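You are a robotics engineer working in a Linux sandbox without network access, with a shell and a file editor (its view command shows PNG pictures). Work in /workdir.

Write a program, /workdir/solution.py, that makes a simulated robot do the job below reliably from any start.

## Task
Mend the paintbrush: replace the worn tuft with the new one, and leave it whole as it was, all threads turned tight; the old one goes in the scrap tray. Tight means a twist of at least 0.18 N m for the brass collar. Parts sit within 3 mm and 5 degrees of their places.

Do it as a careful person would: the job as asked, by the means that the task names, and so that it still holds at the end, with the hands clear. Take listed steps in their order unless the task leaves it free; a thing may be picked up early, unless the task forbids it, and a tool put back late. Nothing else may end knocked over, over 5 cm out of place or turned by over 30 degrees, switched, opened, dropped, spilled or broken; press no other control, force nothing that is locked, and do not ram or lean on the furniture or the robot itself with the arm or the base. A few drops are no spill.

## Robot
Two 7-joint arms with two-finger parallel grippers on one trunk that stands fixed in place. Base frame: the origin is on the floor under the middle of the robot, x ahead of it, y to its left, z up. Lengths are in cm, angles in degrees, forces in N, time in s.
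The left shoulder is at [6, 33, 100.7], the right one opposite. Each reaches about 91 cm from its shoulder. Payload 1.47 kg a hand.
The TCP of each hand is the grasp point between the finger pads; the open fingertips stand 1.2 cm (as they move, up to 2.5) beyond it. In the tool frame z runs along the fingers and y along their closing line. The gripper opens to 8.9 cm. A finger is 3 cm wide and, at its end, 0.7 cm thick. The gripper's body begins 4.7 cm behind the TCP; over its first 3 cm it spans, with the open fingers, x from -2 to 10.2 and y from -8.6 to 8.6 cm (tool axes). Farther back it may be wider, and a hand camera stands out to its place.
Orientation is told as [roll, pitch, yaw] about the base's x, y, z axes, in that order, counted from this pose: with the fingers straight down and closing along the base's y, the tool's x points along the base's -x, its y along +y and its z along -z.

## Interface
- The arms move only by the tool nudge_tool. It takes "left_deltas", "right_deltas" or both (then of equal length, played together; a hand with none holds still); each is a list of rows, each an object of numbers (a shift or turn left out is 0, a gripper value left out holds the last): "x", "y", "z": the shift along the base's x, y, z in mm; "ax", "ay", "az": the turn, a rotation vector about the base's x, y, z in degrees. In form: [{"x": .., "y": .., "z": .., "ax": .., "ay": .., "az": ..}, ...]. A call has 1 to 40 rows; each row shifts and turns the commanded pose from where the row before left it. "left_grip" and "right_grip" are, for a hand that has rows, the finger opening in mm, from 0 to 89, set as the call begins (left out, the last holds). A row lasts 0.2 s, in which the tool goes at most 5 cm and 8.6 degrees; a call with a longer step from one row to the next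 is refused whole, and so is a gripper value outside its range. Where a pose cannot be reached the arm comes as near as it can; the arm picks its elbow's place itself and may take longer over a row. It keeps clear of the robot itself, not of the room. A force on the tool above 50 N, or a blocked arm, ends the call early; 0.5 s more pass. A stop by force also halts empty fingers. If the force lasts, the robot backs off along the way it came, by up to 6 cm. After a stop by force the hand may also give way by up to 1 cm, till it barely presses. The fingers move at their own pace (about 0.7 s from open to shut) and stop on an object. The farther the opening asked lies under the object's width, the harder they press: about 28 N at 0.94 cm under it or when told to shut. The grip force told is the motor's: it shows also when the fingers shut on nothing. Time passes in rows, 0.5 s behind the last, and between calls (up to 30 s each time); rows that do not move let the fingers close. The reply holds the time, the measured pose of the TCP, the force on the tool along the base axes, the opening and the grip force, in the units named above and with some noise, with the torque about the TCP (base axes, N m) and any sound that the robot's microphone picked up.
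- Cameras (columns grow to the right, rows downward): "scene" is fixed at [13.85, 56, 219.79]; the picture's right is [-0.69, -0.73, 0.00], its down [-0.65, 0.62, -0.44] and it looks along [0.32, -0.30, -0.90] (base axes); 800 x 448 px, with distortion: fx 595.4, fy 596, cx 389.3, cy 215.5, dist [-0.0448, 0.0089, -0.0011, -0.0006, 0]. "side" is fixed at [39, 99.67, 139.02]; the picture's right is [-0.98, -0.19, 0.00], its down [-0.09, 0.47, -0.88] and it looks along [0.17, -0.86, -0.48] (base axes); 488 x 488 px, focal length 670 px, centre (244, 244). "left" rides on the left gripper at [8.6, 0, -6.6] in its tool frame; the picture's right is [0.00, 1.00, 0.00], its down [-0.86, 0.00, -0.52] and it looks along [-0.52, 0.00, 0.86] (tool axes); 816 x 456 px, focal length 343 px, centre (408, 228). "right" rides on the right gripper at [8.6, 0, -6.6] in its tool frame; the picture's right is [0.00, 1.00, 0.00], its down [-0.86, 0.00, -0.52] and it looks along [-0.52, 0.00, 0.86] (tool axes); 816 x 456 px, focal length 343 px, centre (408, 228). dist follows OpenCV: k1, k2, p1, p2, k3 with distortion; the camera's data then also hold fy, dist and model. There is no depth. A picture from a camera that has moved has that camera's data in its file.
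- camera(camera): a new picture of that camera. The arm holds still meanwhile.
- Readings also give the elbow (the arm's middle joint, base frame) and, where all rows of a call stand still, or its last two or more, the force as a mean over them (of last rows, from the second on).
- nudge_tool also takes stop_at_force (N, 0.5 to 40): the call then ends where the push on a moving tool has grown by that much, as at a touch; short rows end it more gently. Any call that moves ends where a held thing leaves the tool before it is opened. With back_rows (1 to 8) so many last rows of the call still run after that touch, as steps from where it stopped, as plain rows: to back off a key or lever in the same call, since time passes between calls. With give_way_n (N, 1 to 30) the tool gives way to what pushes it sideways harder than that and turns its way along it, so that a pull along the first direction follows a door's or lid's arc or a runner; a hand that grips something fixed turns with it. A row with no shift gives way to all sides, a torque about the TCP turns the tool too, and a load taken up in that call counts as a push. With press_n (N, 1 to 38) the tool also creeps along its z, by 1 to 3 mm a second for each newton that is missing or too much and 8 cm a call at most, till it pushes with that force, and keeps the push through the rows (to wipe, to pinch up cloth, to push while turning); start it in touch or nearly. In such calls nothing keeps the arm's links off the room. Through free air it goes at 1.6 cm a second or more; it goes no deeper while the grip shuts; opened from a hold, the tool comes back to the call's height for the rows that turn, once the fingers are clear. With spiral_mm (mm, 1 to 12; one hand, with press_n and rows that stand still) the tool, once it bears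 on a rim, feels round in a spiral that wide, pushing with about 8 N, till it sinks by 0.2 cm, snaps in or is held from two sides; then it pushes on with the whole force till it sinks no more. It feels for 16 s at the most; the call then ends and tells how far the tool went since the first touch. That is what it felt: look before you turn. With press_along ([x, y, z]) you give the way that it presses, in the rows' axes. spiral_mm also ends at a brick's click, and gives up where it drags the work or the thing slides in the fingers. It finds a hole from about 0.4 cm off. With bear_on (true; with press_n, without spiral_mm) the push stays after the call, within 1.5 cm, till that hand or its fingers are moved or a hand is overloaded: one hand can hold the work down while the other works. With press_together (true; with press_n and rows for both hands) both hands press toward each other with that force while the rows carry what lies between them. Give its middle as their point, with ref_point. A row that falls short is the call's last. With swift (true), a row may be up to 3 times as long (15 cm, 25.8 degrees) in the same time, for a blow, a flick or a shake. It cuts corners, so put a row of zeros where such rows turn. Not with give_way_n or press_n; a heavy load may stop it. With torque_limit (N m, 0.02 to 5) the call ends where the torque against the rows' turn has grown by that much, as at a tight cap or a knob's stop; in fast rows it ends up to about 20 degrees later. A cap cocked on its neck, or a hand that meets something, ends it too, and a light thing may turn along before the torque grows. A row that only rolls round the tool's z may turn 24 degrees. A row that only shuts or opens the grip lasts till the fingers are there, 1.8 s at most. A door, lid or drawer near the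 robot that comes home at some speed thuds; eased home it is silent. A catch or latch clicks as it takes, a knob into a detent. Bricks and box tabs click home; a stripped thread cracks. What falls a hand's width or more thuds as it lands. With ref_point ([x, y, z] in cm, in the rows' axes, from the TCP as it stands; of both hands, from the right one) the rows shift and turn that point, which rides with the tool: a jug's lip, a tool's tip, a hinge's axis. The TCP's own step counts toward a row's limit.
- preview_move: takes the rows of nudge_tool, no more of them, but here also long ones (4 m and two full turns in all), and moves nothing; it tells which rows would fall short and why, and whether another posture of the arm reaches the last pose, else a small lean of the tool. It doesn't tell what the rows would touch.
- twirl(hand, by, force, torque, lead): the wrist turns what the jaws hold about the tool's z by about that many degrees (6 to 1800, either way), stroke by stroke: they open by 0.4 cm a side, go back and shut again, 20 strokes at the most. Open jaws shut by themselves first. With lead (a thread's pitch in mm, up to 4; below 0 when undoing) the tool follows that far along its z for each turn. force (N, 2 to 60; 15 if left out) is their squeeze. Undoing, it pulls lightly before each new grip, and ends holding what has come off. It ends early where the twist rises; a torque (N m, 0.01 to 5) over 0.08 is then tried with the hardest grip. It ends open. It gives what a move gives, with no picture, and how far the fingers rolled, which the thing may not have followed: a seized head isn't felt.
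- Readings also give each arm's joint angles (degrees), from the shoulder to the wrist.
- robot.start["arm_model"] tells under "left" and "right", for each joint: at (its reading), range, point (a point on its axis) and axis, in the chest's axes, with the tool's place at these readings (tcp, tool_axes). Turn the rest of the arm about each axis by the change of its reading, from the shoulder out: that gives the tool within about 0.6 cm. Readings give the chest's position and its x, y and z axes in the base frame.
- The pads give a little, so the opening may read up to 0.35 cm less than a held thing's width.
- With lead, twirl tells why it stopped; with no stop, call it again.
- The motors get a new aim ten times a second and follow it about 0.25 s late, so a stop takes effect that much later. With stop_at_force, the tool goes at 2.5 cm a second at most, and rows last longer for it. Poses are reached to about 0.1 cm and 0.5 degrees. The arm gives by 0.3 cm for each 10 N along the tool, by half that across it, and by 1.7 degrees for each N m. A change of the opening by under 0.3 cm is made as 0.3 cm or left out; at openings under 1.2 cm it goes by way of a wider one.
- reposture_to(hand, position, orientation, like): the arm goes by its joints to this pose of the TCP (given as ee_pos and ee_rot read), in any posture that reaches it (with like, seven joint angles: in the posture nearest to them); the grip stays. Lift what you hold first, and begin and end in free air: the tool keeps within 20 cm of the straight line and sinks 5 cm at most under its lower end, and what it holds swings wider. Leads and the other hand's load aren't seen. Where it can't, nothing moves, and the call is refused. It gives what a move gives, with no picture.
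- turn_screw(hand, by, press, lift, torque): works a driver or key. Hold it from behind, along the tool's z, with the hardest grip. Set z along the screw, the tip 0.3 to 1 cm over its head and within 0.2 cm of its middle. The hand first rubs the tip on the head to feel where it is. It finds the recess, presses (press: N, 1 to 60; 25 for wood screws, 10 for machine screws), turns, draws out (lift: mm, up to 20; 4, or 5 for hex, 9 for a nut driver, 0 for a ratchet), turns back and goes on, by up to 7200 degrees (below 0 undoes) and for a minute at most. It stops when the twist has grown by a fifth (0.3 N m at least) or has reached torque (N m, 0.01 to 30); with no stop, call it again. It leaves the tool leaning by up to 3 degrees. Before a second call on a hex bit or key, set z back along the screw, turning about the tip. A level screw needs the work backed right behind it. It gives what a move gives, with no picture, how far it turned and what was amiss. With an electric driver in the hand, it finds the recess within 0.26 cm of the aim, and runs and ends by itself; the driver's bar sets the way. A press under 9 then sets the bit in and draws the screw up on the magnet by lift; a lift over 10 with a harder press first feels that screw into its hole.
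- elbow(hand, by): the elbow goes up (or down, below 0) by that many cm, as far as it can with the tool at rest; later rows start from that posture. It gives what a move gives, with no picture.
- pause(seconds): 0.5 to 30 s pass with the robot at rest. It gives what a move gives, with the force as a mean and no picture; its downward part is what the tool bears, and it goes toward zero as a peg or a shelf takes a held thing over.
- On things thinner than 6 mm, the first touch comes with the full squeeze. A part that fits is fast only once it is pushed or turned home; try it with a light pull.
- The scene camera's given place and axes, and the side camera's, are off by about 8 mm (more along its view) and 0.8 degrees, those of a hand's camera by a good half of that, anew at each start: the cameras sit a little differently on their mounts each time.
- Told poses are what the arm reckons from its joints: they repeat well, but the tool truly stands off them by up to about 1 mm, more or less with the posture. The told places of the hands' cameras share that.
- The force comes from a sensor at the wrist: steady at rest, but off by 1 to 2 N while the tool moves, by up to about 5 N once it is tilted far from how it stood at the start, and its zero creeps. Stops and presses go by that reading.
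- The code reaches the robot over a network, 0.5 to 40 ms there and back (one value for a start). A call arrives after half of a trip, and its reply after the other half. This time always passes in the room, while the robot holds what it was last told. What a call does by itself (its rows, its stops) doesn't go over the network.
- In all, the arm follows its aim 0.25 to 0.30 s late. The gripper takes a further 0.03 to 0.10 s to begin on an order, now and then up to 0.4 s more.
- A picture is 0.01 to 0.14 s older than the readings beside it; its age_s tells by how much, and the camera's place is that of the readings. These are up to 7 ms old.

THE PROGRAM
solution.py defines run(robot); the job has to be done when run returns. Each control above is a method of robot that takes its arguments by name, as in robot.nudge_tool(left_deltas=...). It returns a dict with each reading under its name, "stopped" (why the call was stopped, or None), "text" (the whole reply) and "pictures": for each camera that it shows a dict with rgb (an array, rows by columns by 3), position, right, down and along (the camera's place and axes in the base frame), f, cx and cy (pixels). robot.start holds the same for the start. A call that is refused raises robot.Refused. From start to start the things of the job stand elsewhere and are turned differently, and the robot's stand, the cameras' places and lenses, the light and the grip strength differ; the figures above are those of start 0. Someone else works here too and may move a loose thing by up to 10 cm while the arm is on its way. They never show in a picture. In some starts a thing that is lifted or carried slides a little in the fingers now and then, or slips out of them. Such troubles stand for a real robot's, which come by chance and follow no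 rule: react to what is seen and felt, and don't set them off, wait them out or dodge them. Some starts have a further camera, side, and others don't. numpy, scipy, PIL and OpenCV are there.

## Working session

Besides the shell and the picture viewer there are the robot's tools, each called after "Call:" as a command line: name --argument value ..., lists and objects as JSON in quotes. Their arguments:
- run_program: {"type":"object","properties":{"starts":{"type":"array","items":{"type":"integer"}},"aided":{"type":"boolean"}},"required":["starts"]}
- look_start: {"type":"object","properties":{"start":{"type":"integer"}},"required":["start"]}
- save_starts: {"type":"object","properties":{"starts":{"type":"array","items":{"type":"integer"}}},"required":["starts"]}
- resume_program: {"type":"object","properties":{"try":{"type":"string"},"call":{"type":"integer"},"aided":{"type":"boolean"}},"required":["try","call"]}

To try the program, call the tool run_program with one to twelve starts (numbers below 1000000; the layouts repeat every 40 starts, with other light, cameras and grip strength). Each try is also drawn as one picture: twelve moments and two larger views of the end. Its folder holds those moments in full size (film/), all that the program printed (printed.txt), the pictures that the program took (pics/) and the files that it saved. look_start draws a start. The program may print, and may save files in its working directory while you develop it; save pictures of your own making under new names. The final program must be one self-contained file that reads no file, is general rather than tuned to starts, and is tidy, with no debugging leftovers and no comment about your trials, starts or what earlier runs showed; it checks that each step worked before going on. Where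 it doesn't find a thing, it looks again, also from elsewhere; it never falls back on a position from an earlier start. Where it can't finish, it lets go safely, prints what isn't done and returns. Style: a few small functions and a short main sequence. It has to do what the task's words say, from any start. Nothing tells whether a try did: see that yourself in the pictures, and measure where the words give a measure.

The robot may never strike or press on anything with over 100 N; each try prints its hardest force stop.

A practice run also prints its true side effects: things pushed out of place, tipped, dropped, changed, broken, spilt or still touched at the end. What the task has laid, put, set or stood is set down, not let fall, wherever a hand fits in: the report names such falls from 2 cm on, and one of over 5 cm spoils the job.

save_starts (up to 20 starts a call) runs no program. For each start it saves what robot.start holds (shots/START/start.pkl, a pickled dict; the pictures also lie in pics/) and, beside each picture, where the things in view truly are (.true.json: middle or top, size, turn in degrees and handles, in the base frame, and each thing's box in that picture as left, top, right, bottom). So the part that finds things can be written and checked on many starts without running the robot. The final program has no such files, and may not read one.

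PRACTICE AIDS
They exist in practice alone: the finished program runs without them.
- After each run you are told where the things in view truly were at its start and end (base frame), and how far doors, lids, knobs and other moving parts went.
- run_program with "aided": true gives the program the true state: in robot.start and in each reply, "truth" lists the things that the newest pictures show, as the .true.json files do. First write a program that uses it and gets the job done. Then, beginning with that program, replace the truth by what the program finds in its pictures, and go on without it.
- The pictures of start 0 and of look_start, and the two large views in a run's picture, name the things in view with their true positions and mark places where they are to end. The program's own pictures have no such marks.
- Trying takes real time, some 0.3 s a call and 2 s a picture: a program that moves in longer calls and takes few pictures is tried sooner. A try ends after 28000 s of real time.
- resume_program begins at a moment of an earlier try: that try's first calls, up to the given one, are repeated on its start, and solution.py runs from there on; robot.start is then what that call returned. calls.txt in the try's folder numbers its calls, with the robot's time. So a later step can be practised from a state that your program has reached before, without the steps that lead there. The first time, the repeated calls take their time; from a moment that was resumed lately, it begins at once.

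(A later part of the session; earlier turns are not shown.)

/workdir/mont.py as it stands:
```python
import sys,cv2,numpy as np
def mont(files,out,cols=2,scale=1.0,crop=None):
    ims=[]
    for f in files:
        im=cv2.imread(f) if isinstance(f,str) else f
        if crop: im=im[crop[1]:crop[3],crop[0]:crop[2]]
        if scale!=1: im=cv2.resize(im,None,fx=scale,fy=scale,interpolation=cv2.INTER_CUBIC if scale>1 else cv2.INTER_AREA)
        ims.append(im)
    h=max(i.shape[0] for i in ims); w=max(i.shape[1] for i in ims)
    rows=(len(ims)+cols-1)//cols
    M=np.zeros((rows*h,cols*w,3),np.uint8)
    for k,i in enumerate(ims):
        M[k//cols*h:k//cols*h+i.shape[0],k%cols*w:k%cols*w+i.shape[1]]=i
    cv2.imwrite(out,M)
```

View /workdir/v/a.png

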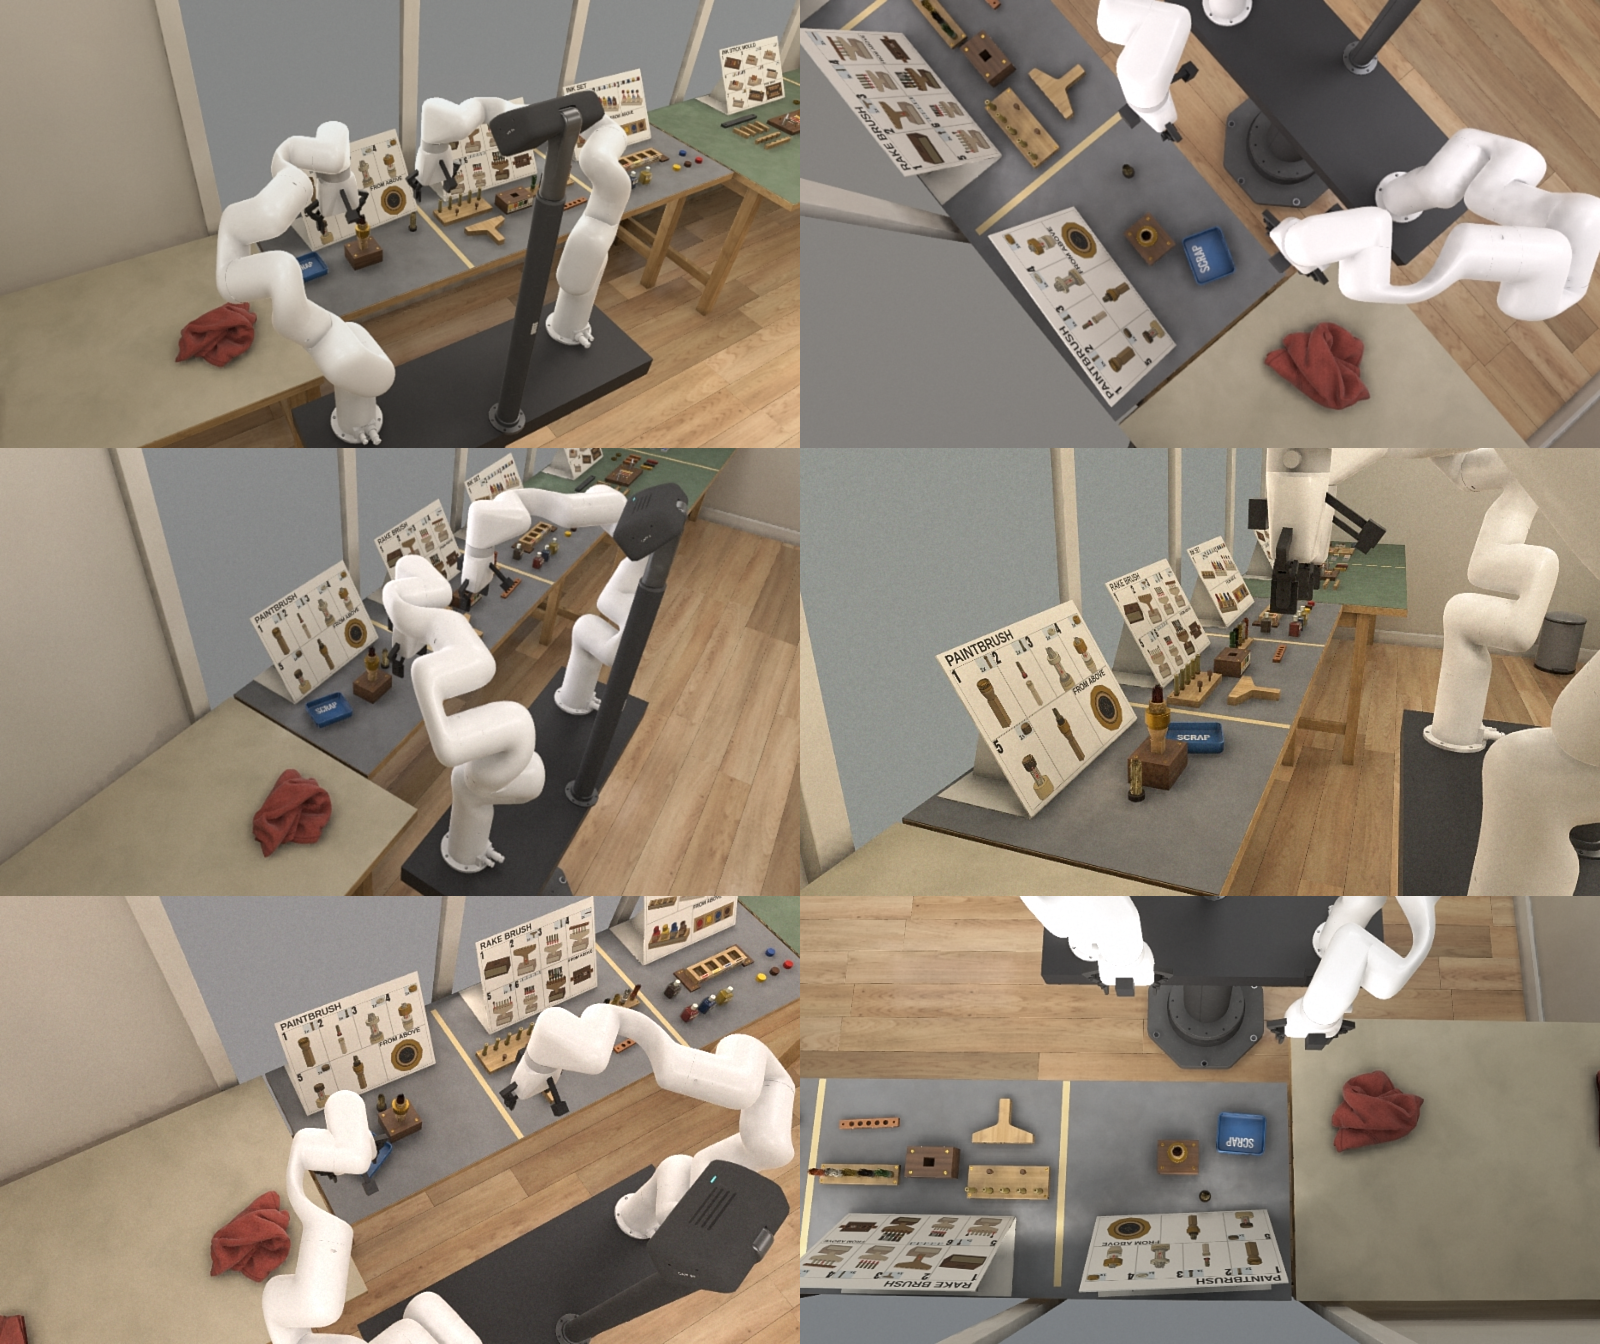

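View /workdir/v/b.png

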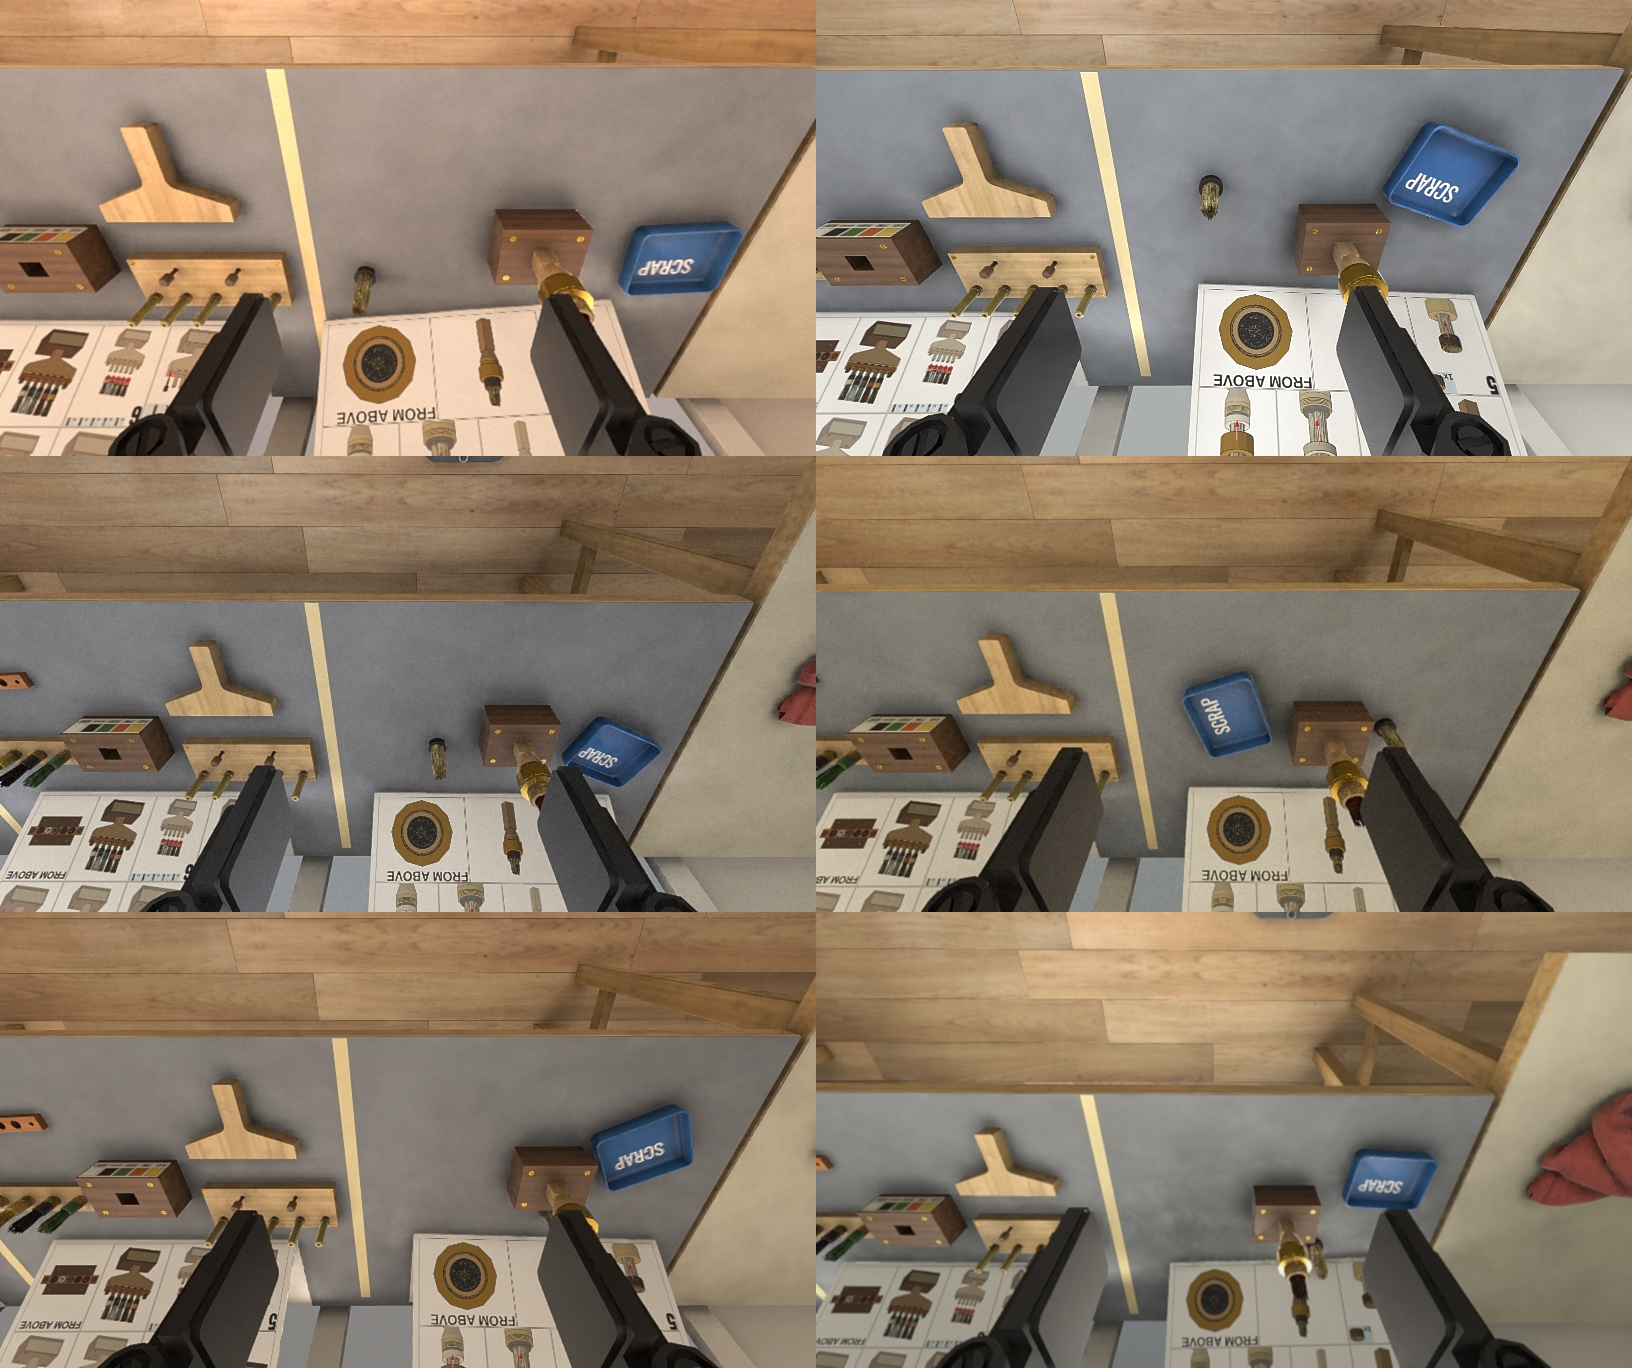

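View /workdir/v/c.png

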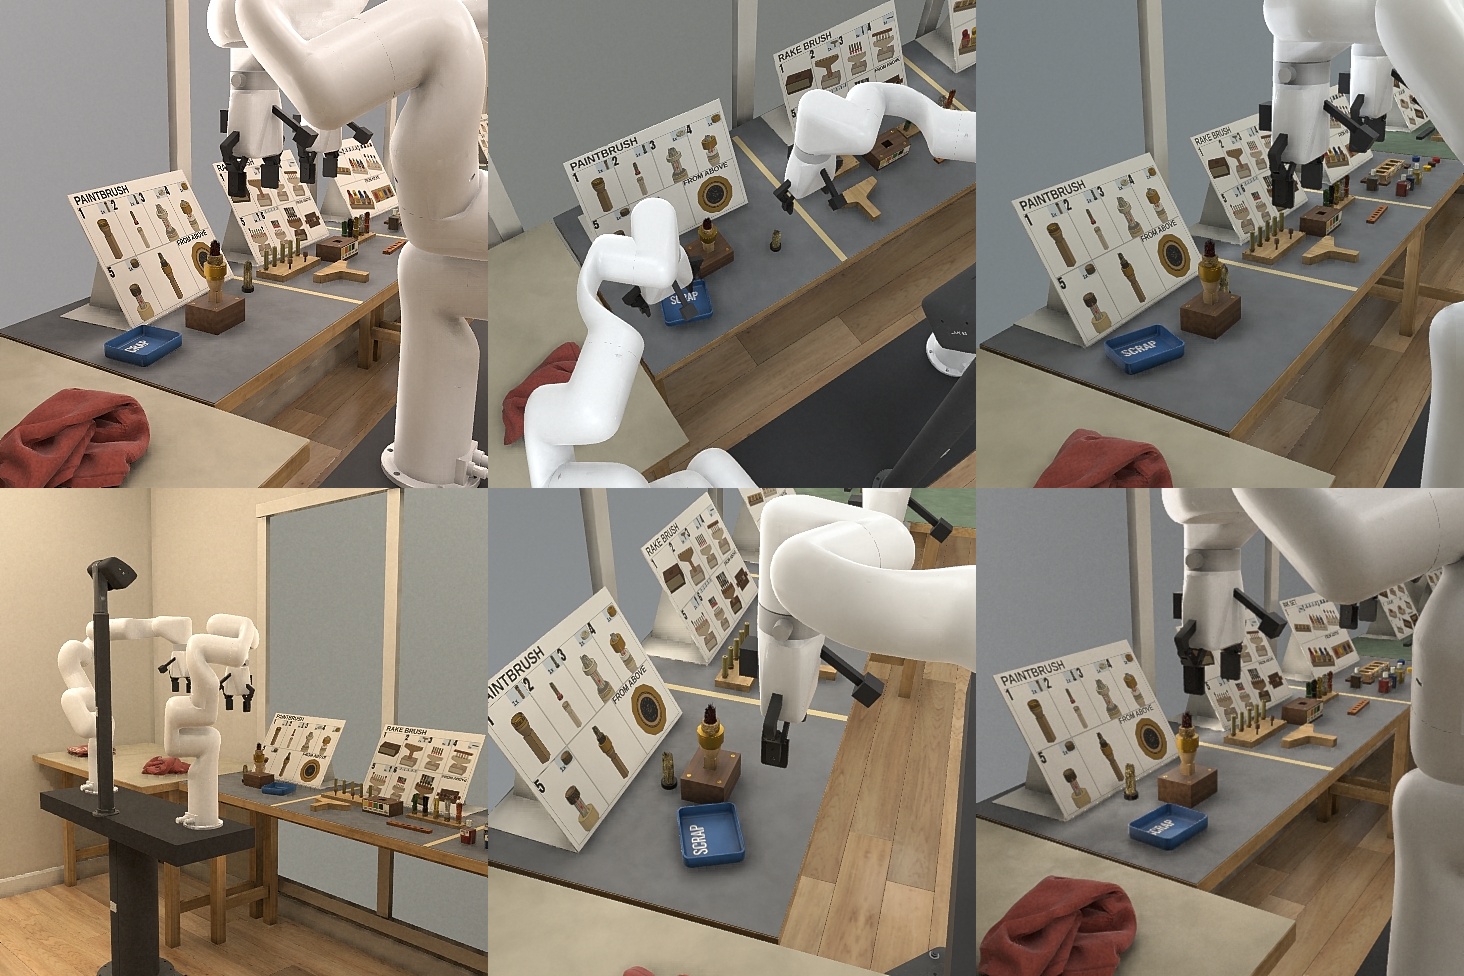

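```bash
cd /workdir; cat > lib0.py <<'E'
import numpy as np, cv2, json
from scipy.spatial.transform import Rotation as Rot
R0=np.diag([-1.,1.,-1.])
def ori(roll=0,pitch=0,yaw=0):
    return Rot.from_euler('xyz',[roll,pitch,yaw],degrees=True).as_matrix()@R0
class Arm:
    def __init__(s,robot,side):
        s.r=robot; s.side=side; s.last=robot.start
    @property
    def pos(s): return np.array(ST['last'][s.side+'_ee_pos'],float)
    @property
    def R(s): return ori(*ST['last'][s.side+'_ee_rot'])
    def show(s,tag=''):
        d=ST['last'];k=s.side
        print(tag,k,'t',d['time_s'],'pos',d[k+'_ee_pos'],'rot',d[k+'_ee_rot'],'F',d[k+'_contact_force'],'T',d[k+'_ft_torque'],'gap',d[k+'_finger_gap'],'gf',d[k+'_gripper_force'],'J',d[k+'_joint angles'],'stop',d['stopped'])
    def nudge(s,rows,grip=None,**kw):
        a={s.side+'_deltas':rows}
        if grip is not None: a[s.side+'_grip']=grip
        ST['last']=s.r.nudge_tool(**a,**kw)
        return ST['last']
    def go(s,p=None,R=None,grip=None,step=3.0,turn=7.0,**kw):
        d=np.zeros(3) if p is None else np.array(p,float)-s.pos
        w=np.zeros(3) if R is None else Rot.from_matrix(R@s.R.T).as_rotvec(degrees=True)
        n=int(max(1,np.ceil(np.linalg.norm(d)/step),np.ceil(np.linalg.norm(w)/turn)))
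        row=dict(x=d[0]*10/n,y=d[1]*10/n,z=d[2]*10/n,ax=w[0]/n,ay=w[1]/n,az=w[2]/n)
        row={k:float(v) for k,v in row.items()}
        while n>0:
            m=min(n,40); r=s.nudge([row]*m,grip,**kw); n-=m
            if r['stopped']: break
        return r
    def pic(s,name=None):
        r=s.r.camera(camera=s.side)
        return r['pictures'][s.side]
ST={}
def truth(d,name):
    for t in d['truth']:
        if t['name']==name and 'centre' in t: return t
E
cat > e1.py <<'E'
def run(robot):
    ST['last']=robot.start
    print(robot.start['truth'])
    print([m for m in dir(robot) if not m.startswith('_')])
    L,Rr=Arm(robot,'left'),Arm(robot,'right')
    b=np.array(truth(robot.start,'brass collar')['centre'])
    L.go([35,35,110]); L.show()
    print(ST['last']['text'], ST['last'].keys(), ST['last']['pictures'].keys())
    Rr.go([58,-6,104],ori(0,-20,0)); Rr.show(); Rr.pic()
    Rr.go([72,-8,104],ori(0,-20,0)); Rr.show(); Rr.pic()
    Rr.go([72,4,104],ori(0,-20,0)); Rr.show(); Rr.pic()
    Rr.go([b[0]-3,b[1],100],ori(0,0,0)); Rr.show(); Rr.pic()
    Rr.go([b[0],b[1],94],ori(0,0,0)); Rr.show(); Rr.pic()
    r=robot.camera(camera='right'); print(r['text'], r.keys())
    Rr.go([b[0]-8,b[1],96],ori(0,0,0)); Rr.show()
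    Rr.go([b[0]-5,b[1],88],ori(0,-45,0)); Rr.show(); Rr.pic()
    Rr.go([b[0]-5,b[1],84],ori(0,-58,0)); Rr.show(); Rr.pic()
    Rr.go([b[0]-12,b[1],96],ori(0,0,0)); Rr.show()
    n=np.array(truth(robot.start,'new tuft')['centre'])
    Rr.go([n[0]-10,n[1],96],ori(0,0,0)); Rr.show()
    Rr.go([n[0]-4,n[1],80],ori(0,-35,0)); Rr.show(); Rr.pic()
    Rr.go([n[0]-4,n[1],90],ori(0,0,0)); Rr.show(); Rr.pic()
    Rr.go([n[0],n[1],84],ori(0,0,0)); Rr.show(); Rr.pic()
E
cat lib0.py e1.py > solution.py
```

```text
(no output)
```

Call:
run_program --starts '[2]' --aided true

```text
start 2: the program ran to its end; ended at 24 s after 25 calls; force stops 0; side effects: none; picture: runs/003_start2/film.png
truly, at the start (base frame, cm): new tuft middle [53.4, -15.3, 77.7], turned -172.0 degrees; twine bridle middle [60.0, 1.0, 87.9], turned -90.0 degrees; brass collar middle [60.0, 1.0, 85.8], turned -90.0 degrees; worn tuft middle [60.0, 1.0, 88.2], turned -90.0 degrees; scrap tray top [51.7, 13.1, 74.4], turned -110.0 degrees; scrap tray middle [51.7, 13.1, 75.3], turned -110.0 degrees; paintbrush handle middle [60.0, 1.0, 79.9], turned -90.0 degrees; madder red t-shirt middle [48.2, 50.4, 76.6], its own corners (two of the hem, then the upper outer ends) [[50.0, 49.7, 74.1], [46.6, 55.5, 74.1], [44.4, 59.1, 74.5], [54.8, 43.1, 74.1]], the middle of its top edge [48.1, 61.9, 74.1], 24% lying open; locking peg middle [64.1, -36.9, 76.5], turned -90.0 degrees; short cane middle [68.7, -32.8, 77.8], turned -90.0 degrees; brush stock middle [51.1, -43.0, 75.1], turned -90.0 degrees; short cane middle [68.7, -36.9, 77.8], turned -90.0 degrees
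truly, at the end (base frame, cm): new tuft middle [53.4, -15.3, 77.7], turned -172.0 degrees; twine bridle middle [60.0, 1.0, 87.9], turned -90.0 degrees; brass collar middle [60.0, 1.0, 85.8], turned -90.0 degrees; worn tuft middle [60.0, 1.0, 88.2], turned -90.0 degrees; scrap tray top [51.7, 13.1, 74.4], turned -110.0 degrees; paintbrush handle middle [60.0, 1.0, 79.9], turned -90.0 degrees; short cane middle [68.7, -32.8, 77.8], turned -90.0 degrees; locking peg middle [64.1, -36.9, 76.5], turned -90.0 degrees; short cane middle [68.7, -36.9, 77.8], turned -90.0 degrees; brush stock middle [51.1, -43.0, 75.1], turned -90.0 degrees; scrap tray middle [51.7, 13.1, 75.3], turned -110.0 degrees; short cane middle [68.7, -41.0, 77.8], turned -90.0 degrees; paintbrush leaflet middle [80.0, 3.0, 87.3], turned -93.0 degrees; locking peg middle [64.1, -45.1, 76.5], turned -90.0 degrees; short cane middle [68.7, -45.1, 77.8], turned -90.0 degrees; short cane middle [68.7, -49.2, 77.8], turned -90.0 degrees
'right_elbow', "left joints allow a turn about the tool's z of", 'chest position', 'chest axes', 'truth', 'pictures']) dict_keys([])
 right t 3.5 pos [57.98, -6.05, 103.92] rot [-0.2, -19.8, -0.1] F [0.0, 0.5, -0.5] T [-0.06, -0.03, -0.01] gap 8.88 gf 0.0 J [78.4, 11.9, -52.1, 101.7, -0.1, 53.4, -151.4] stop None
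 right t 5.3 pos [72.04, -7.99, 104.02] rot [0.0, -20.1, -0.1] F [0.4, 0.1, -0.3] T [0.0, 0.04, 0.01] gap 8.88 gf 0.1 J [48.4, 39.6, -42.7, 64.5, 21.7, 65.1, -168.3] stop None
 right t 7.0 pos [71.91, 2.52, 104.02] rot [0.1, -20.2, 0.2] F [0.5, 0.1, 0.0] T [-0.01, 0.06, 0.02] gap 8.88 gf 0.0 J [37.9, 60.4, -34.3, 21.3, 21.5, 83.1, -154.7] stop None
 right t 8.8 pos [56.99, 1.01, 99.91] rot [-0.1, -0.1, -0.2] F [0.2, 0.0, -0.2] T [-0.02, 0.02, -0.01] gap 8.88 gf 0.0 J [53.2, 30.9, -28.2, 73.0, 14.2, 79.5, -154.0] stop None
 right t 10.1 pos [60.06, 1.08, 94.15] rot [0.0, 0.0, -0.1] F [0.0, 0.1, 0.4] T [-0.01, -0.02, 0.0] gap 8.88 gf 0.1 J [50.7, 38.4, -28.3, 71.1, 17.8, 74.6, -157.0] stop None
taken dict_keys(['stopped', 'text', 'taken', 'truth', 'pictures'])
 right t 11.3 pos [51.88, 0.91, 95.92] rot [0.0, 0.0, 0.2] F [0.0, -0.1, -0.3] T [0.02, 0.01, 0.0] gap 8.88 gf 0.0 J [60.3, 22.0, -28.7, 92.5, 11.2, 68.3, -151.0] stop None
 right t 13.4 pos [55.06, 1.01, 87.98] rot [0.2, -44.9, 0.2] F [0.3, 0.4, -0.1] T [-0.02, 0.01, 0.03] gap 8.88 gf 0.1 J [96.1, 32.5, -62.4, 125.9, -32.7, 4.2, -101.5] stop None
 right t 14.6 pos [54.97, 1.05, 84.07] rot [0.3, -57.9, -0.4] F [0.0, 0.5, -0.5] T [-0.02, -0.07, 0.02] gap 8.88 gf 0.1 J [107.1, 61.4, -73.0, 129.6, -26.3, -12.5, -84.7] stop None
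 right t 17.2 pos [48.05, 0.96, 96.1] rot [-0.2, 0.1, 0.2] F [0.2, 0.2, 0.1] T [-0.04, 0.02, -0.02] gap 8.88 gf 0.1 J [66.5, 16.0, -31.1, 100.3, 8.8, 66.3, -147.4] stop None
 right t 18.9 pos [43.47, -15.33, 95.86] rot [0.3, -0.3, -0.2] F [-0.1, 0.3, -0.2] T [-0.05, -0.01, 0.0] gap 8.88 gf 0.0 J [65.4, -13.0, -37.9, 129.3, -9.0, 60.9, -147.3] stop None
 right t 20.9 pos [49.47, -15.39, 80.13] rot [0.1, -35.1, 0.0] F [0.3, 0.4, 0.0] T [-0.03, 0.02, 0.02] gap 8.88 gf 0.1 J [55.6, 14.3, -37.5, 136.9, -111.5, 3.7, -47.9] stop None
 right t 23.0 pos [49.31, -15.24, 89.98] rot [-0.2, 0.2, 0.1] F [-0.2, 0.2, -0.2] T [-0.02, -0.04, 0.0] gap 8.88 gf 0.0 J [43.8, 4.7, -21.8, 123.3, 2.0, 52.6, -159.3] stop None
 right t 24.2 pos [53.43, -15.29, 84.05] rot [-0.3, 0.2, 0.0] F [0.2, 0.2, 0.2] T [-0.02, 0.01, 0.0] gap 8.88 gf 0.0 J [40.0, 17.5, -20.4, 118.1, 8.1, 46.1, -165.2] stop None
```

```bash
cd /workdir; ls runs/003_start2 runs/003_start2/pics; head -c 4500 runs/003_start2/printed.txt | tail -c 2600; cat runs/003_start2/calls.txt | cut -c1-200 | head
```

```text
runs/003_start2:
calls.txt
film
film.png
pics
printed.txt
solution.py

runs/003_start2/pics:
000_left.json
000_left.png
000_right.json
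000_right.png
000_scene.json
000_scene.png
000_side.json
000_side.png
003_right.json
003_right.png
006_right.json
006_right.png
008_right.json
008_right.png
010_right.json
010_right.png
012_right.json
012_right.png
013_right.json
013_right.png
017_right.json
017_right.png
019_right.json
019_right.png
024_right.json
024_right.png
027_right.json
027_right.png
029_right.json
029_right.png
8.4, 124.0, -32.6, 103.8, -143.4] stop None
time_s: 1.6
left_ee_pos: [34.97, 35.02, 110.02]
left_ee_rot: [-0.1, -0.2, 0.1]
left_contact_force: [-0.2, 0.3, 0.3]
left_ft_torque: [-0.03, -0.02, -0.01]
left_finger_gap: 8.88
left_gripper_force: 0.1
left_joint angles: [68.5, -57.1, -38.4, 124.0, -32.6, 103.8, -143.4]
left_elbow: [0.8, 55.02, 120.1]
right_ee_pos: [44.04, -14.42, 106.68]
right_ee_rot: [0.0, 0.1, 0.0]
right_contact_force: [-0.3, 0.4, 0.1]
right_ft_torque: [-0.06, -0.04, 0.0]
right_finger_gap: 8.88
right_gripper_force: 0.0
right_joint angles: [82.4, -17.5, -48.5, 111.8, -13.2, 80.4, -142.5]
right_elbow: [9.21, -39.0, 129.71]
left joints allow a turn about the tool's z of: [80.0, -360.0]
chest position: [-0.01, 0.01, 100.7]
chest axes: [[1.0, 0.0001, 0.0], [-0.0001, 1.0, -0.0001], [0.0, 0.0001, 1.0]] dict_keys(['stopped', 'text', 'time_s', 'left_ee_pos', 'left_ee_rot', 'left_contact_force', 'left_ft_torque', 'left_finger_gap', 'left_gripper_force', 'left_joint angles', 'left_elbow', 'right_ee_pos', 'right_ee_rot', 'right_contact_force', 'right_ft_torque', 'right_finger_gap', 'right_gripper_force', 'right_joint angles', 'right_elbow', "left joints allow a turn about the tool's z of", 'chest position', 'chest axes', 'truth', 'pictures']) dict_keys([])
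 right t 3.5 pos [57.98, -6.05, 103.92] rot [-0.2, -19.8, -0.1] F [0.0, 0.5, -0.5] T [-0.06, -0.03, -0.01] gap 8.88 gf 0.0 J [78.4, 11.9, -52.1, 101.7, -0.1, 53.4, -151.4] stop None
 right t 5.3 pos [72.04, -7.99, 104.02] rot [0.0, -20.1, -0.1] F [0.4, 0.1, -0.3] T [0.0, 0.04, 0.01] gap 8.88 gf 0.1 J [48.4, 39.6, -42.7, 64.5, 21.7, 65.1, -168.3] stop None
 right t 7.0 pos [71.91, 2.52, 104.02] rot [0.1, -20.2, 0.2] F [0.5, 0.1, 0.0] T [-0.01, 0.06, 0.02] gap 8.88 gf 0.0 J [37.9, 60.4, -34.3, 21.3, 21.5, 83.1, -154.7] stop None
 right t 8.8 pos [56.99, 1.01, 99.91] rot [-0.1, -0.1, -0.2] F [0.2, 0.0, -0.2] T [-0.02, 0.02, -0.01] gap 8.88 gf 0.0 J [53.2, 30.9, -28.2, 73.0, 14.2, 79.5, -154.0] stop None
 right t 10.1 pos [60.06, 1.08, 94.15] rot [0.0, 0.0, -0.1] F [0.0, 0.1, 0.4] T [-0.01, -0.02, 0.0] gap 8.88 gf 0.1 J [50.7, 38.4, -28.3, 71.1, 17.8, 74.6, -157.0] stop None
taken dict_keys(['stopped', 'text', 'taken', 'truth', 'pictures'])
 right t 11.3 pos [51.88, 0.91, 95.92] rot [0.0, 0.0, 0.2] F [0.0, -0.1, -0.3] T [0.02, 0.01, 0.0] gap 8.88 gf 0.0 J [60.3, 22.0, -28.7, 92.5, 11.2, 68.3, -151.0] stop None
 right t 13.4 pos [55.06, 1.01, 87.98] rot [0.2, -44.9, 0.2] F [0.3, 0.4, -0.1] T [-0.02, 0.01, 0.03] gap 8.88 gf 0.1 J [96.1, 32.5, -62.4, 125.9, -32.7, 4.2, -101.5] stop None
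 right t 14.6 pos [54.91 1.6 s nudge_tool
2 3.5 s nudge_tool
3 3.6 s camera
4 5.3 s nudge_tool
5 5.3 s camera
6 7.0 s nudge_tool
7 7.0 s camera
8 8.8 s nudge_tool
9 8.9 s camera
10 10.1 s nudge_tool
```

```bash
cd /workdir; python3 -c "
from mont import *
P='runs/003_start2/pics/'
ims=[cv2.rotate(cv2.imread(P+f'{k:03d}_right.png'),cv2.ROTATE_180) for k in (3,6,8,10,12,17,19,24,27,29)]
mont(ims[:4],'v/a.png',2)
mont(ims[4:],'v/b.png',2)
"
```

```text
(no output)
```

View /workdir/v/a.png

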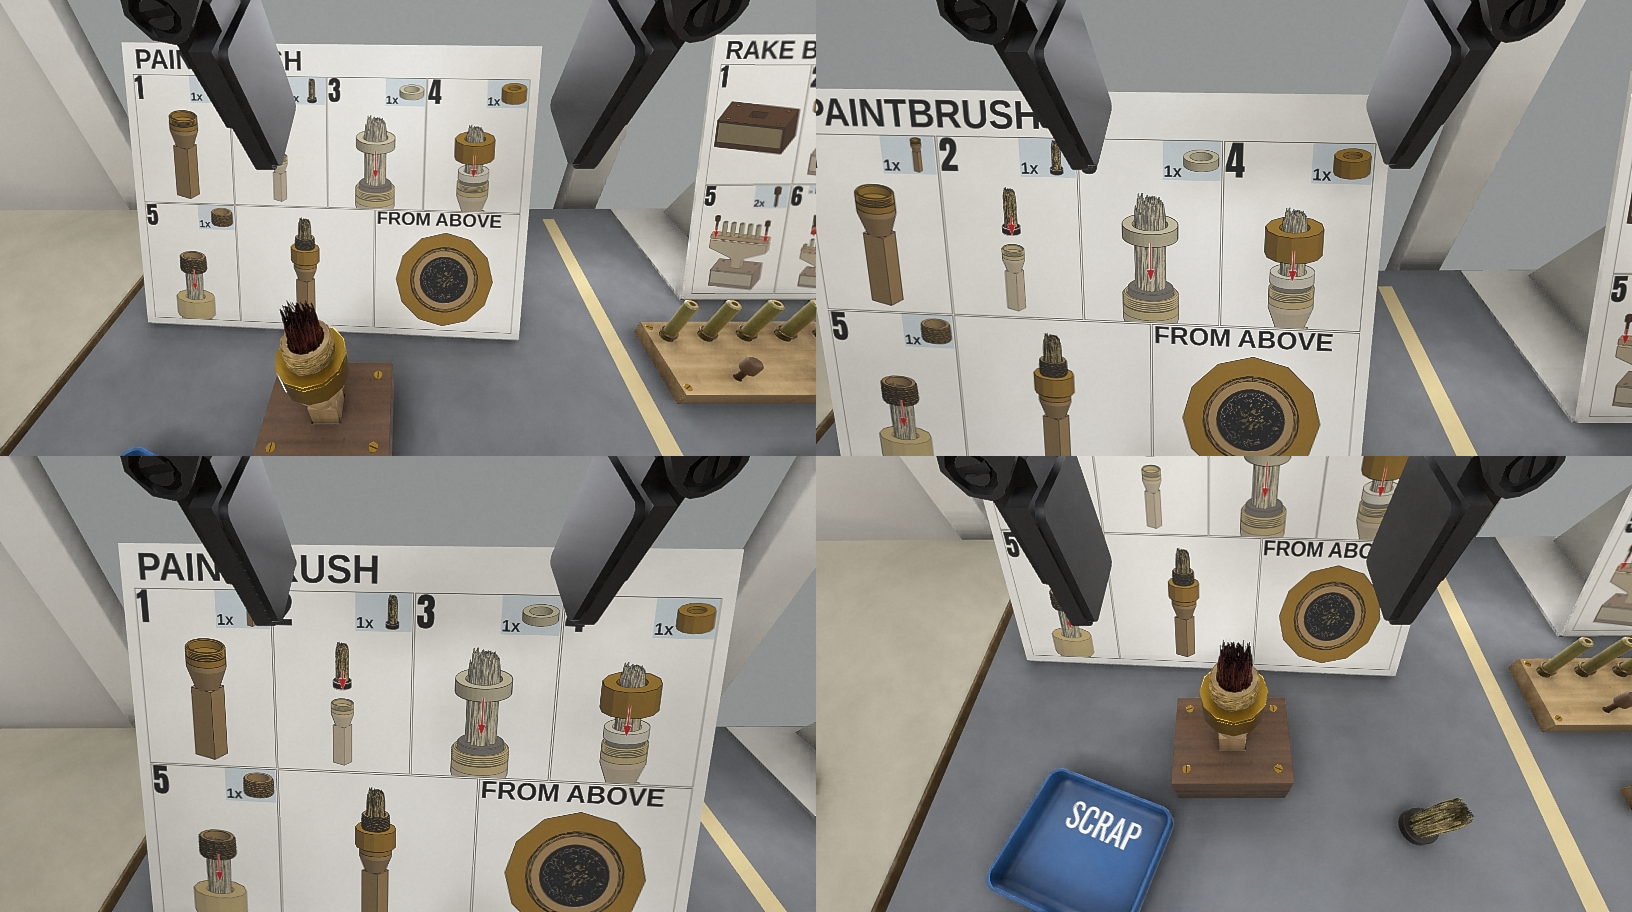

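View /workdir/v/b.png

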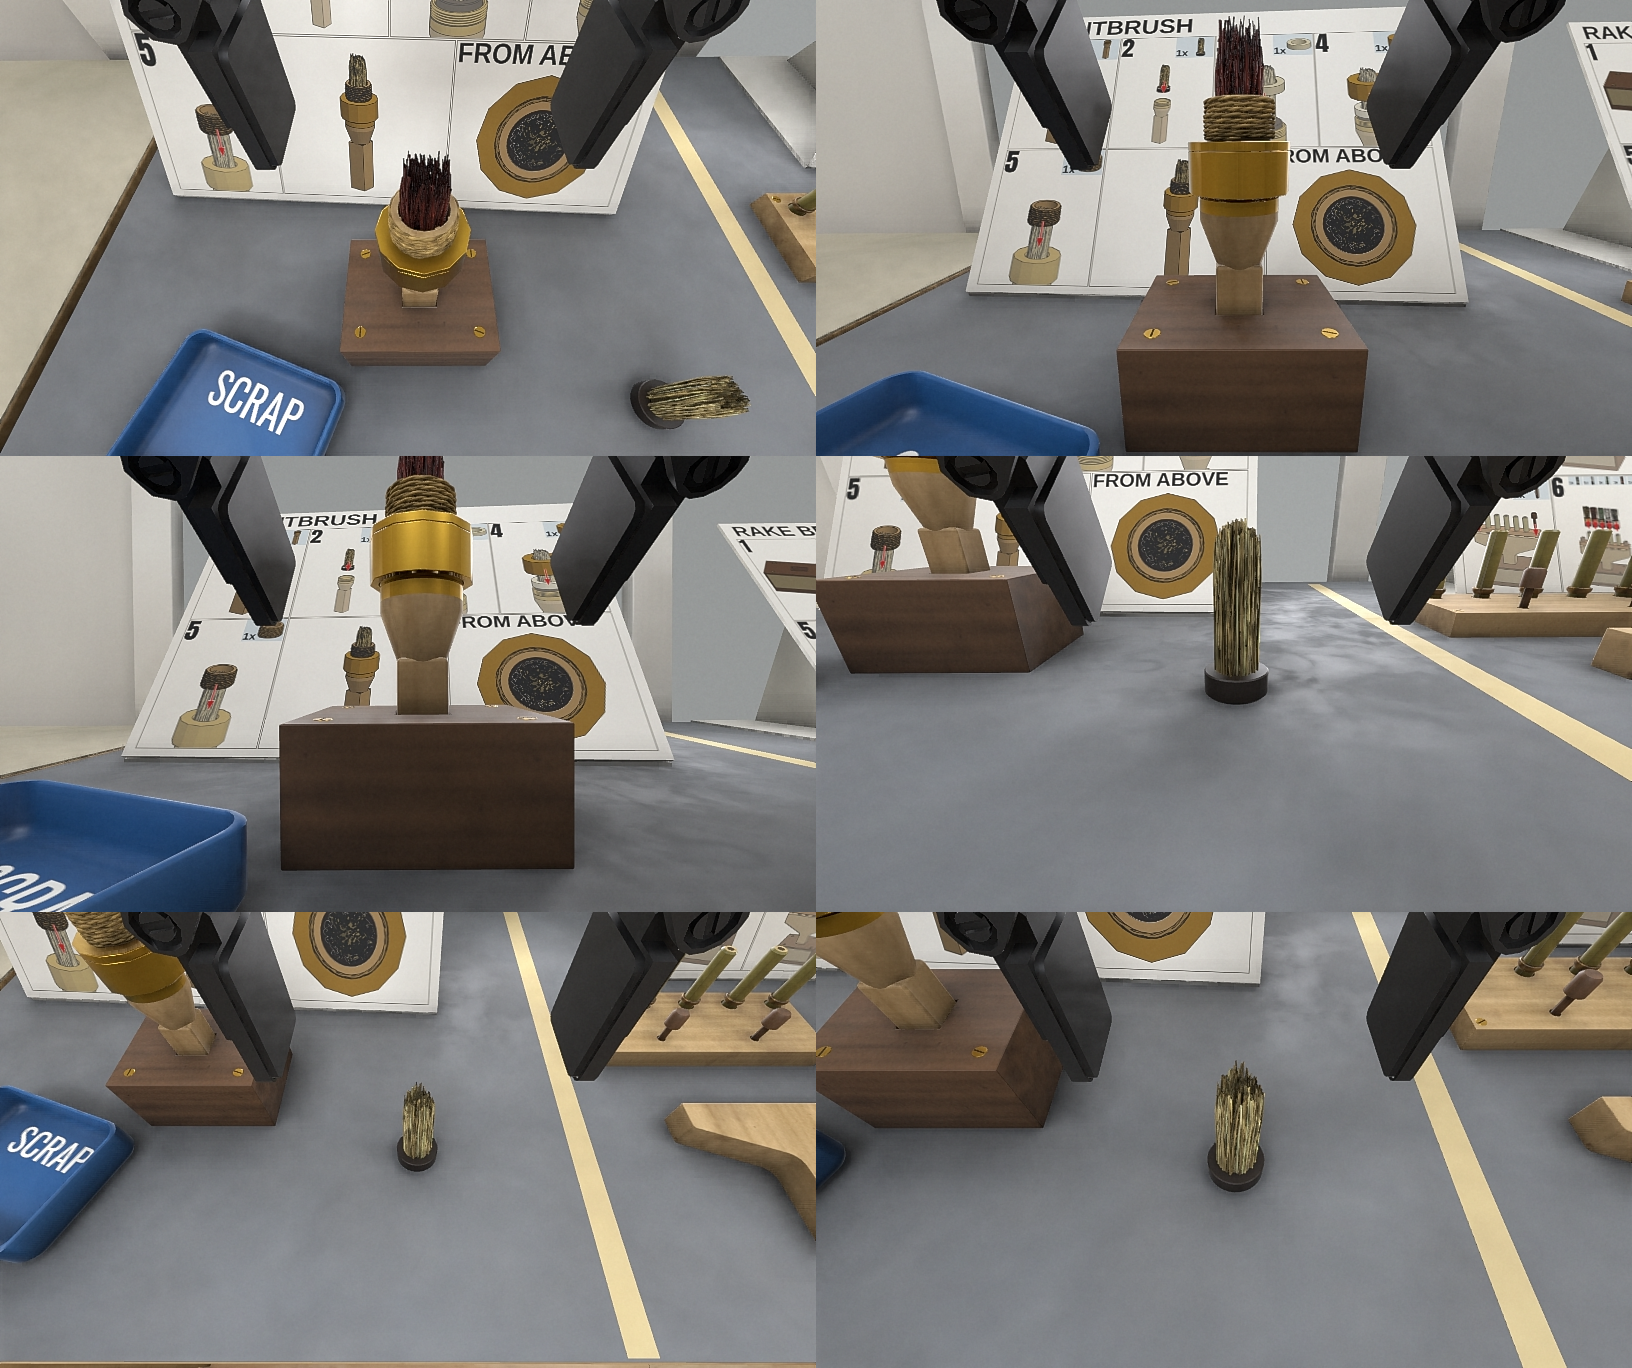

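```bash
cd /workdir; cat >> lib0.py <<'E'
def tip(gap):
    s=(gap/2-0.898)/5.5
    return 1.2+5.5*np.sqrt(1-s*s)-4.204
def tr(robot,cam='scene'):
    r=robot.camera(camera=cam)
    for t in r['truth']:
        if 'centre' in t and not any(k in t['name'] for k in('cane','peg','stock','shirt','leaflet')): print('     ',t['name'],t['centre'],t.get('size'),t.get('yaw'),t.get('tilt'),t.get('foot_top_z'))
    return r
def extra():
    print('    TXT',[l for l in ST['last']['text'].split('\n') if not l.startswith(('left_','right_','chest','time_s'))])
E
cat > e2.py <<'E'
def run(robot):
    ST['last']=robot.start
    L,A=Arm(robot,'left'),Arm(robot,'right')
    b=np.array(truth(robot.start,'brass collar')['centre'])
    L.go([b[0]-6,b[1]+24,104],ori(0,0,-70)); L.show()
    L.go([b[0]-2,b[1]+14,88],Rot.from_euler('z',-80,degrees=True).as_matrix()@ori(0,-45,0)); L.show()
    A.go([b[0],b[1],98],ori(0,0,0),grip=50); A.show()
    A.go([b[0],b[1],87.35+tip(3.2)],ori(0,0,0),stop_at_force=8); A.show()
    A.nudge([{}],grip=26); A.show('grip'); extra()
    tr(robot,'left'); A.pic()
    for k in range(8):
        A.nudge([{'z':1.0},{},{}]); A.show('up'); extra()
    tr(robot,'left')
    A.go([b[0],b[1],97],ori(0,0,0)); A.show(); tr(robot,'left'); A.pic()
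    A.go([b[0]-10,b[1]-6,97],ori(0,0,0)); A.show()
    A.go([b[0]-10,b[1]-6,78],ori(0,0,0)); A.show()
    A.go([b[0]-10,b[1]-6,76],ori(0,0,0),stop_at_force=3,step=0.3); A.show('down');extra()
    A.nudge([{}],grip=50); A.show('open'); extra()
    A.go([b[0]-10,b[1]-6,98],ori(0,0,0)); A.show()
    A.go([b[0],b[1],98],ori(0,0,0),grip=62); A.show()
    A.go([b[0],b[1],85.1+tip(4.6)],ori(0,0,0),stop_at_force=8); A.show()
    tr(robot,'left'); A.pic()
    ST['last']=robot.twirl(hand='right',by=-360,force=30,lead=-2); A.show('twirl'); extra(); print(ST['last'].keys())
    tr(robot,'left'); A.pic()
E
cat lib0.py e2.py > solution.py
```

```text
(no output)
```

Call:
run_program --starts '[2]' --aided true

```text
start 2: the program ran to its end; ended at 56 s after 31 calls; force stops 0; side effects: mop collar is still touched; picture: runs/004_start2/film.png
truly, at the start (base frame, cm): new tuft middle [53.4, -15.3, 77.7], turned -172.0 degrees; twine bridle middle [60.0, 1.0, 87.9], turned -90.0 degrees; brass collar middle [60.0, 1.0, 85.8], turned -90.0 degrees; worn tuft middle [60.0, 1.0, 88.2], turned -90.0 degrees; scrap tray top [51.7, 13.1, 74.4], turned -110.0 degrees; scrap tray middle [51.7, 13.1, 75.3], turned -110.0 degrees; paintbrush handle middle [60.0, 1.0, 79.9], turned -90.0 degrees; madder red t-shirt middle [48.2, 50.4, 76.6], its own corners (two of the hem, then the upper outer ends) [[50.0, 49.7, 74.1], [46.6, 55.5, 74.1], [44.4, 59.1, 74.5], [54.8, 43.1, 74.1]], the middle of its top edge [48.1, 61.9, 74.1], 24% lying open; locking peg middle [64.1, -36.9, 76.5], turned -90.0 degrees; short cane middle [68.7, -32.8, 77.8], turned -90.0 degrees; brush stock middle [51.1, -43.0, 75.1], turned -90.0 degrees; short cane middle [68.7,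 -36.9, 77.8], turned -90.0 degrees
truly, at the end (base frame, cm): new tuft middle [53.4, -15.3, 77.7], turned -172.0 degrees; clamp ring middle [60.0, 1.0, 86.6], turned -88.0 degrees; twine bridle middle [50.0, -4.9, 74.9], turned -97.0 degrees; brass collar middle [60.0, 1.0, 86.3], turned 90.0 degrees; worn tuft middle [60.0, 1.0, 88.6], turned -88.0 degrees; scrap tray top [51.7, 13.1, 74.4], turned -110.0 degrees; paintbrush handle middle [60.0, 1.0, 80.4], turned -88.0 degrees; scrap tray middle [51.7, 13.1, 75.3], turned -110.0 degrees; paintbrush leaflet middle [80.0, 3.0, 87.3], turned -93.0 degrees; short cane middle [68.7, -32.8, 77.8], turned -90.0 degrees; madder red t-shirt middle [48.2, 50.4, 76.6], its own corners (two of the hem, then the upper outer ends) [[50.0, 49.7, 74.1], [46.6, 55.5, 74.1], [44.4, 59.1, 74.5], [54.8, 43.1, 74.1]], the middle of its top edge [48.1, 61.9, 74.1], 24% lying open; locking peg middle [64.1, -36.9, 76.5], turned -90.0 degrees; short cane middle [68.7, -36.9, 77.8], turned -90.0 degrees; short cane middle [68.7, -41.0, 77.8], turned -90.0 degrees
0.3] T [-0.01, -0.01, -0.01] gap 5.01 gf 0.1 J [66.5, 33.3, -35.7, 115.2, 29.8, 40.5, -167.9] stop None
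    TXT ["right joints allow a turn about the tool's z of: [360.0, -70.0]"]
 right t 32.1 pos [49.91, -5.0, 97.94] rot [0.0, 0.1, -0.1] F [-0.3, 0.4, -0.5] T [-0.05, -0.05, -0.01] gap 5.01 gf 0.0 J [73.2, 12.6, -44.7, 103.4, 9.6, 67.9, -154.3] stop None
 right t 33.5 pos [60.04, 1.03, 98.16] rot [-0.1, 0.0, 0.0] F [-0.1, 0.1, 0.3] T [-0.01, -0.03, 0.0] gap 6.19 gf 0.1 J [55.1, 40.4, -38.7, 64.7, 24.1, 82.5, -159.6] stop None
 right t 38.4 pos [60.06, 0.92, 87.33] rot [0.0, 0.0, -0.1] F [0.2, -0.1, -0.3] T [0.01, 0.01, 0.01] gap 6.19 gf 0.0 J [58.5, 44.4, -38.9, 77.8, 28.3, 67.6, -163.0] stop None
      new tuft [53.4, -15.3, 77.7] [3.0, 3.0, 7.4] -172.0 0 [74.0, 81.4]
      clamp ring [60.0, 1.0, 86.1] [3.6, 3.6, 0.9] -90.0 0 [85.7, 86.6]
      twine bridle [50.0, -4.9, 74.9] [3.2, 3.2, 1.8] -97.0 0 [74.0, 75.8]
      brass collar [60.0, 1.0, 85.8] [4.6, 4.6, 2.3] -90.0 0 [84.7, 87.0]
      worn tuft [60.0, 1.0, 88.2] [3.0, 3.0, 7.4] -90.0 0 [84.5, 91.9]
      paintbrush handle [60.0, 1.0, 79.9] [3.7, 3.7, 10.7] -90.0 0 [74.6, 85.3]
      scrap tray [51.7, 13.1, 75.3] [12.0, 10.0, 2.6] -110.0 0 [74.0, 76.6]
twirl right t 56.0 pos [60.08, 0.92, 87.77] rot [-0.1, 0.1, -0.1] F [-0.1, -0.2, -1.9] T [-0.01, 0.0, 0.0] gap 4.65 gf 28.4 J [46.0, 39.4, -19.7, 78.1, 13.6, 65.0, -155.2] stop it has come off its thread and is still held
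    TXT ['fingers rolled: -180.0', 'strokes: 2', 'stopped: it has come off its thread and is still held']
dict_keys(['stopped', 'text', 'time_s', 'left_ee_pos', 'left_ee_rot', 'left_contact_force', 'left_ft_torque', 'left_finger_gap', 'left_gripper_force', 'left_joint angles', 'left_elbow', 'right_ee_pos', 'right_ee_rot', 'right_contact_force', 'right_ft_torque', 'right_finger_gap', 'right_gripper_force', 'right_joint angles', 'right_elbow', 'chest position', 'chest axes', 'fingers rolled', 'strokes', 'truth', 'pictures'])
      new tuft [53.4, -15.3, 77.7] [3.0, 3.0, 7.4] -172.0 0 [74.0, 81.4]
      clamp ring [60.0, 1.0, 86.6] [3.6, 3.6, 0.9] -88.0 0 [86.1, 87.0]
      twine bridle [50.0, -4.9, 74.9] [3.2, 3.2, 1.8] -97.0 0 [74.0, 75.8]
      brass collar [60.0, 1.0, 86.3] [4.6, 4.6, 2.3] 90.0 0 [85.2, 87.5]
      worn tuft [60.0, 1.0, 88.6] [3.0, 3.0, 7.4] -88.0 0 [84.9, 92.3]
      paintbrush handle [60.0, 1.0, 80.4] [3.7, 3.7, 10.7] -88.0 0 [75.0, 85.7]
      scrap tray [51.7, 13.1, 75.3] [12.0, 10.0, 2.6] -110.0 0 [74.0, 76.6]
```

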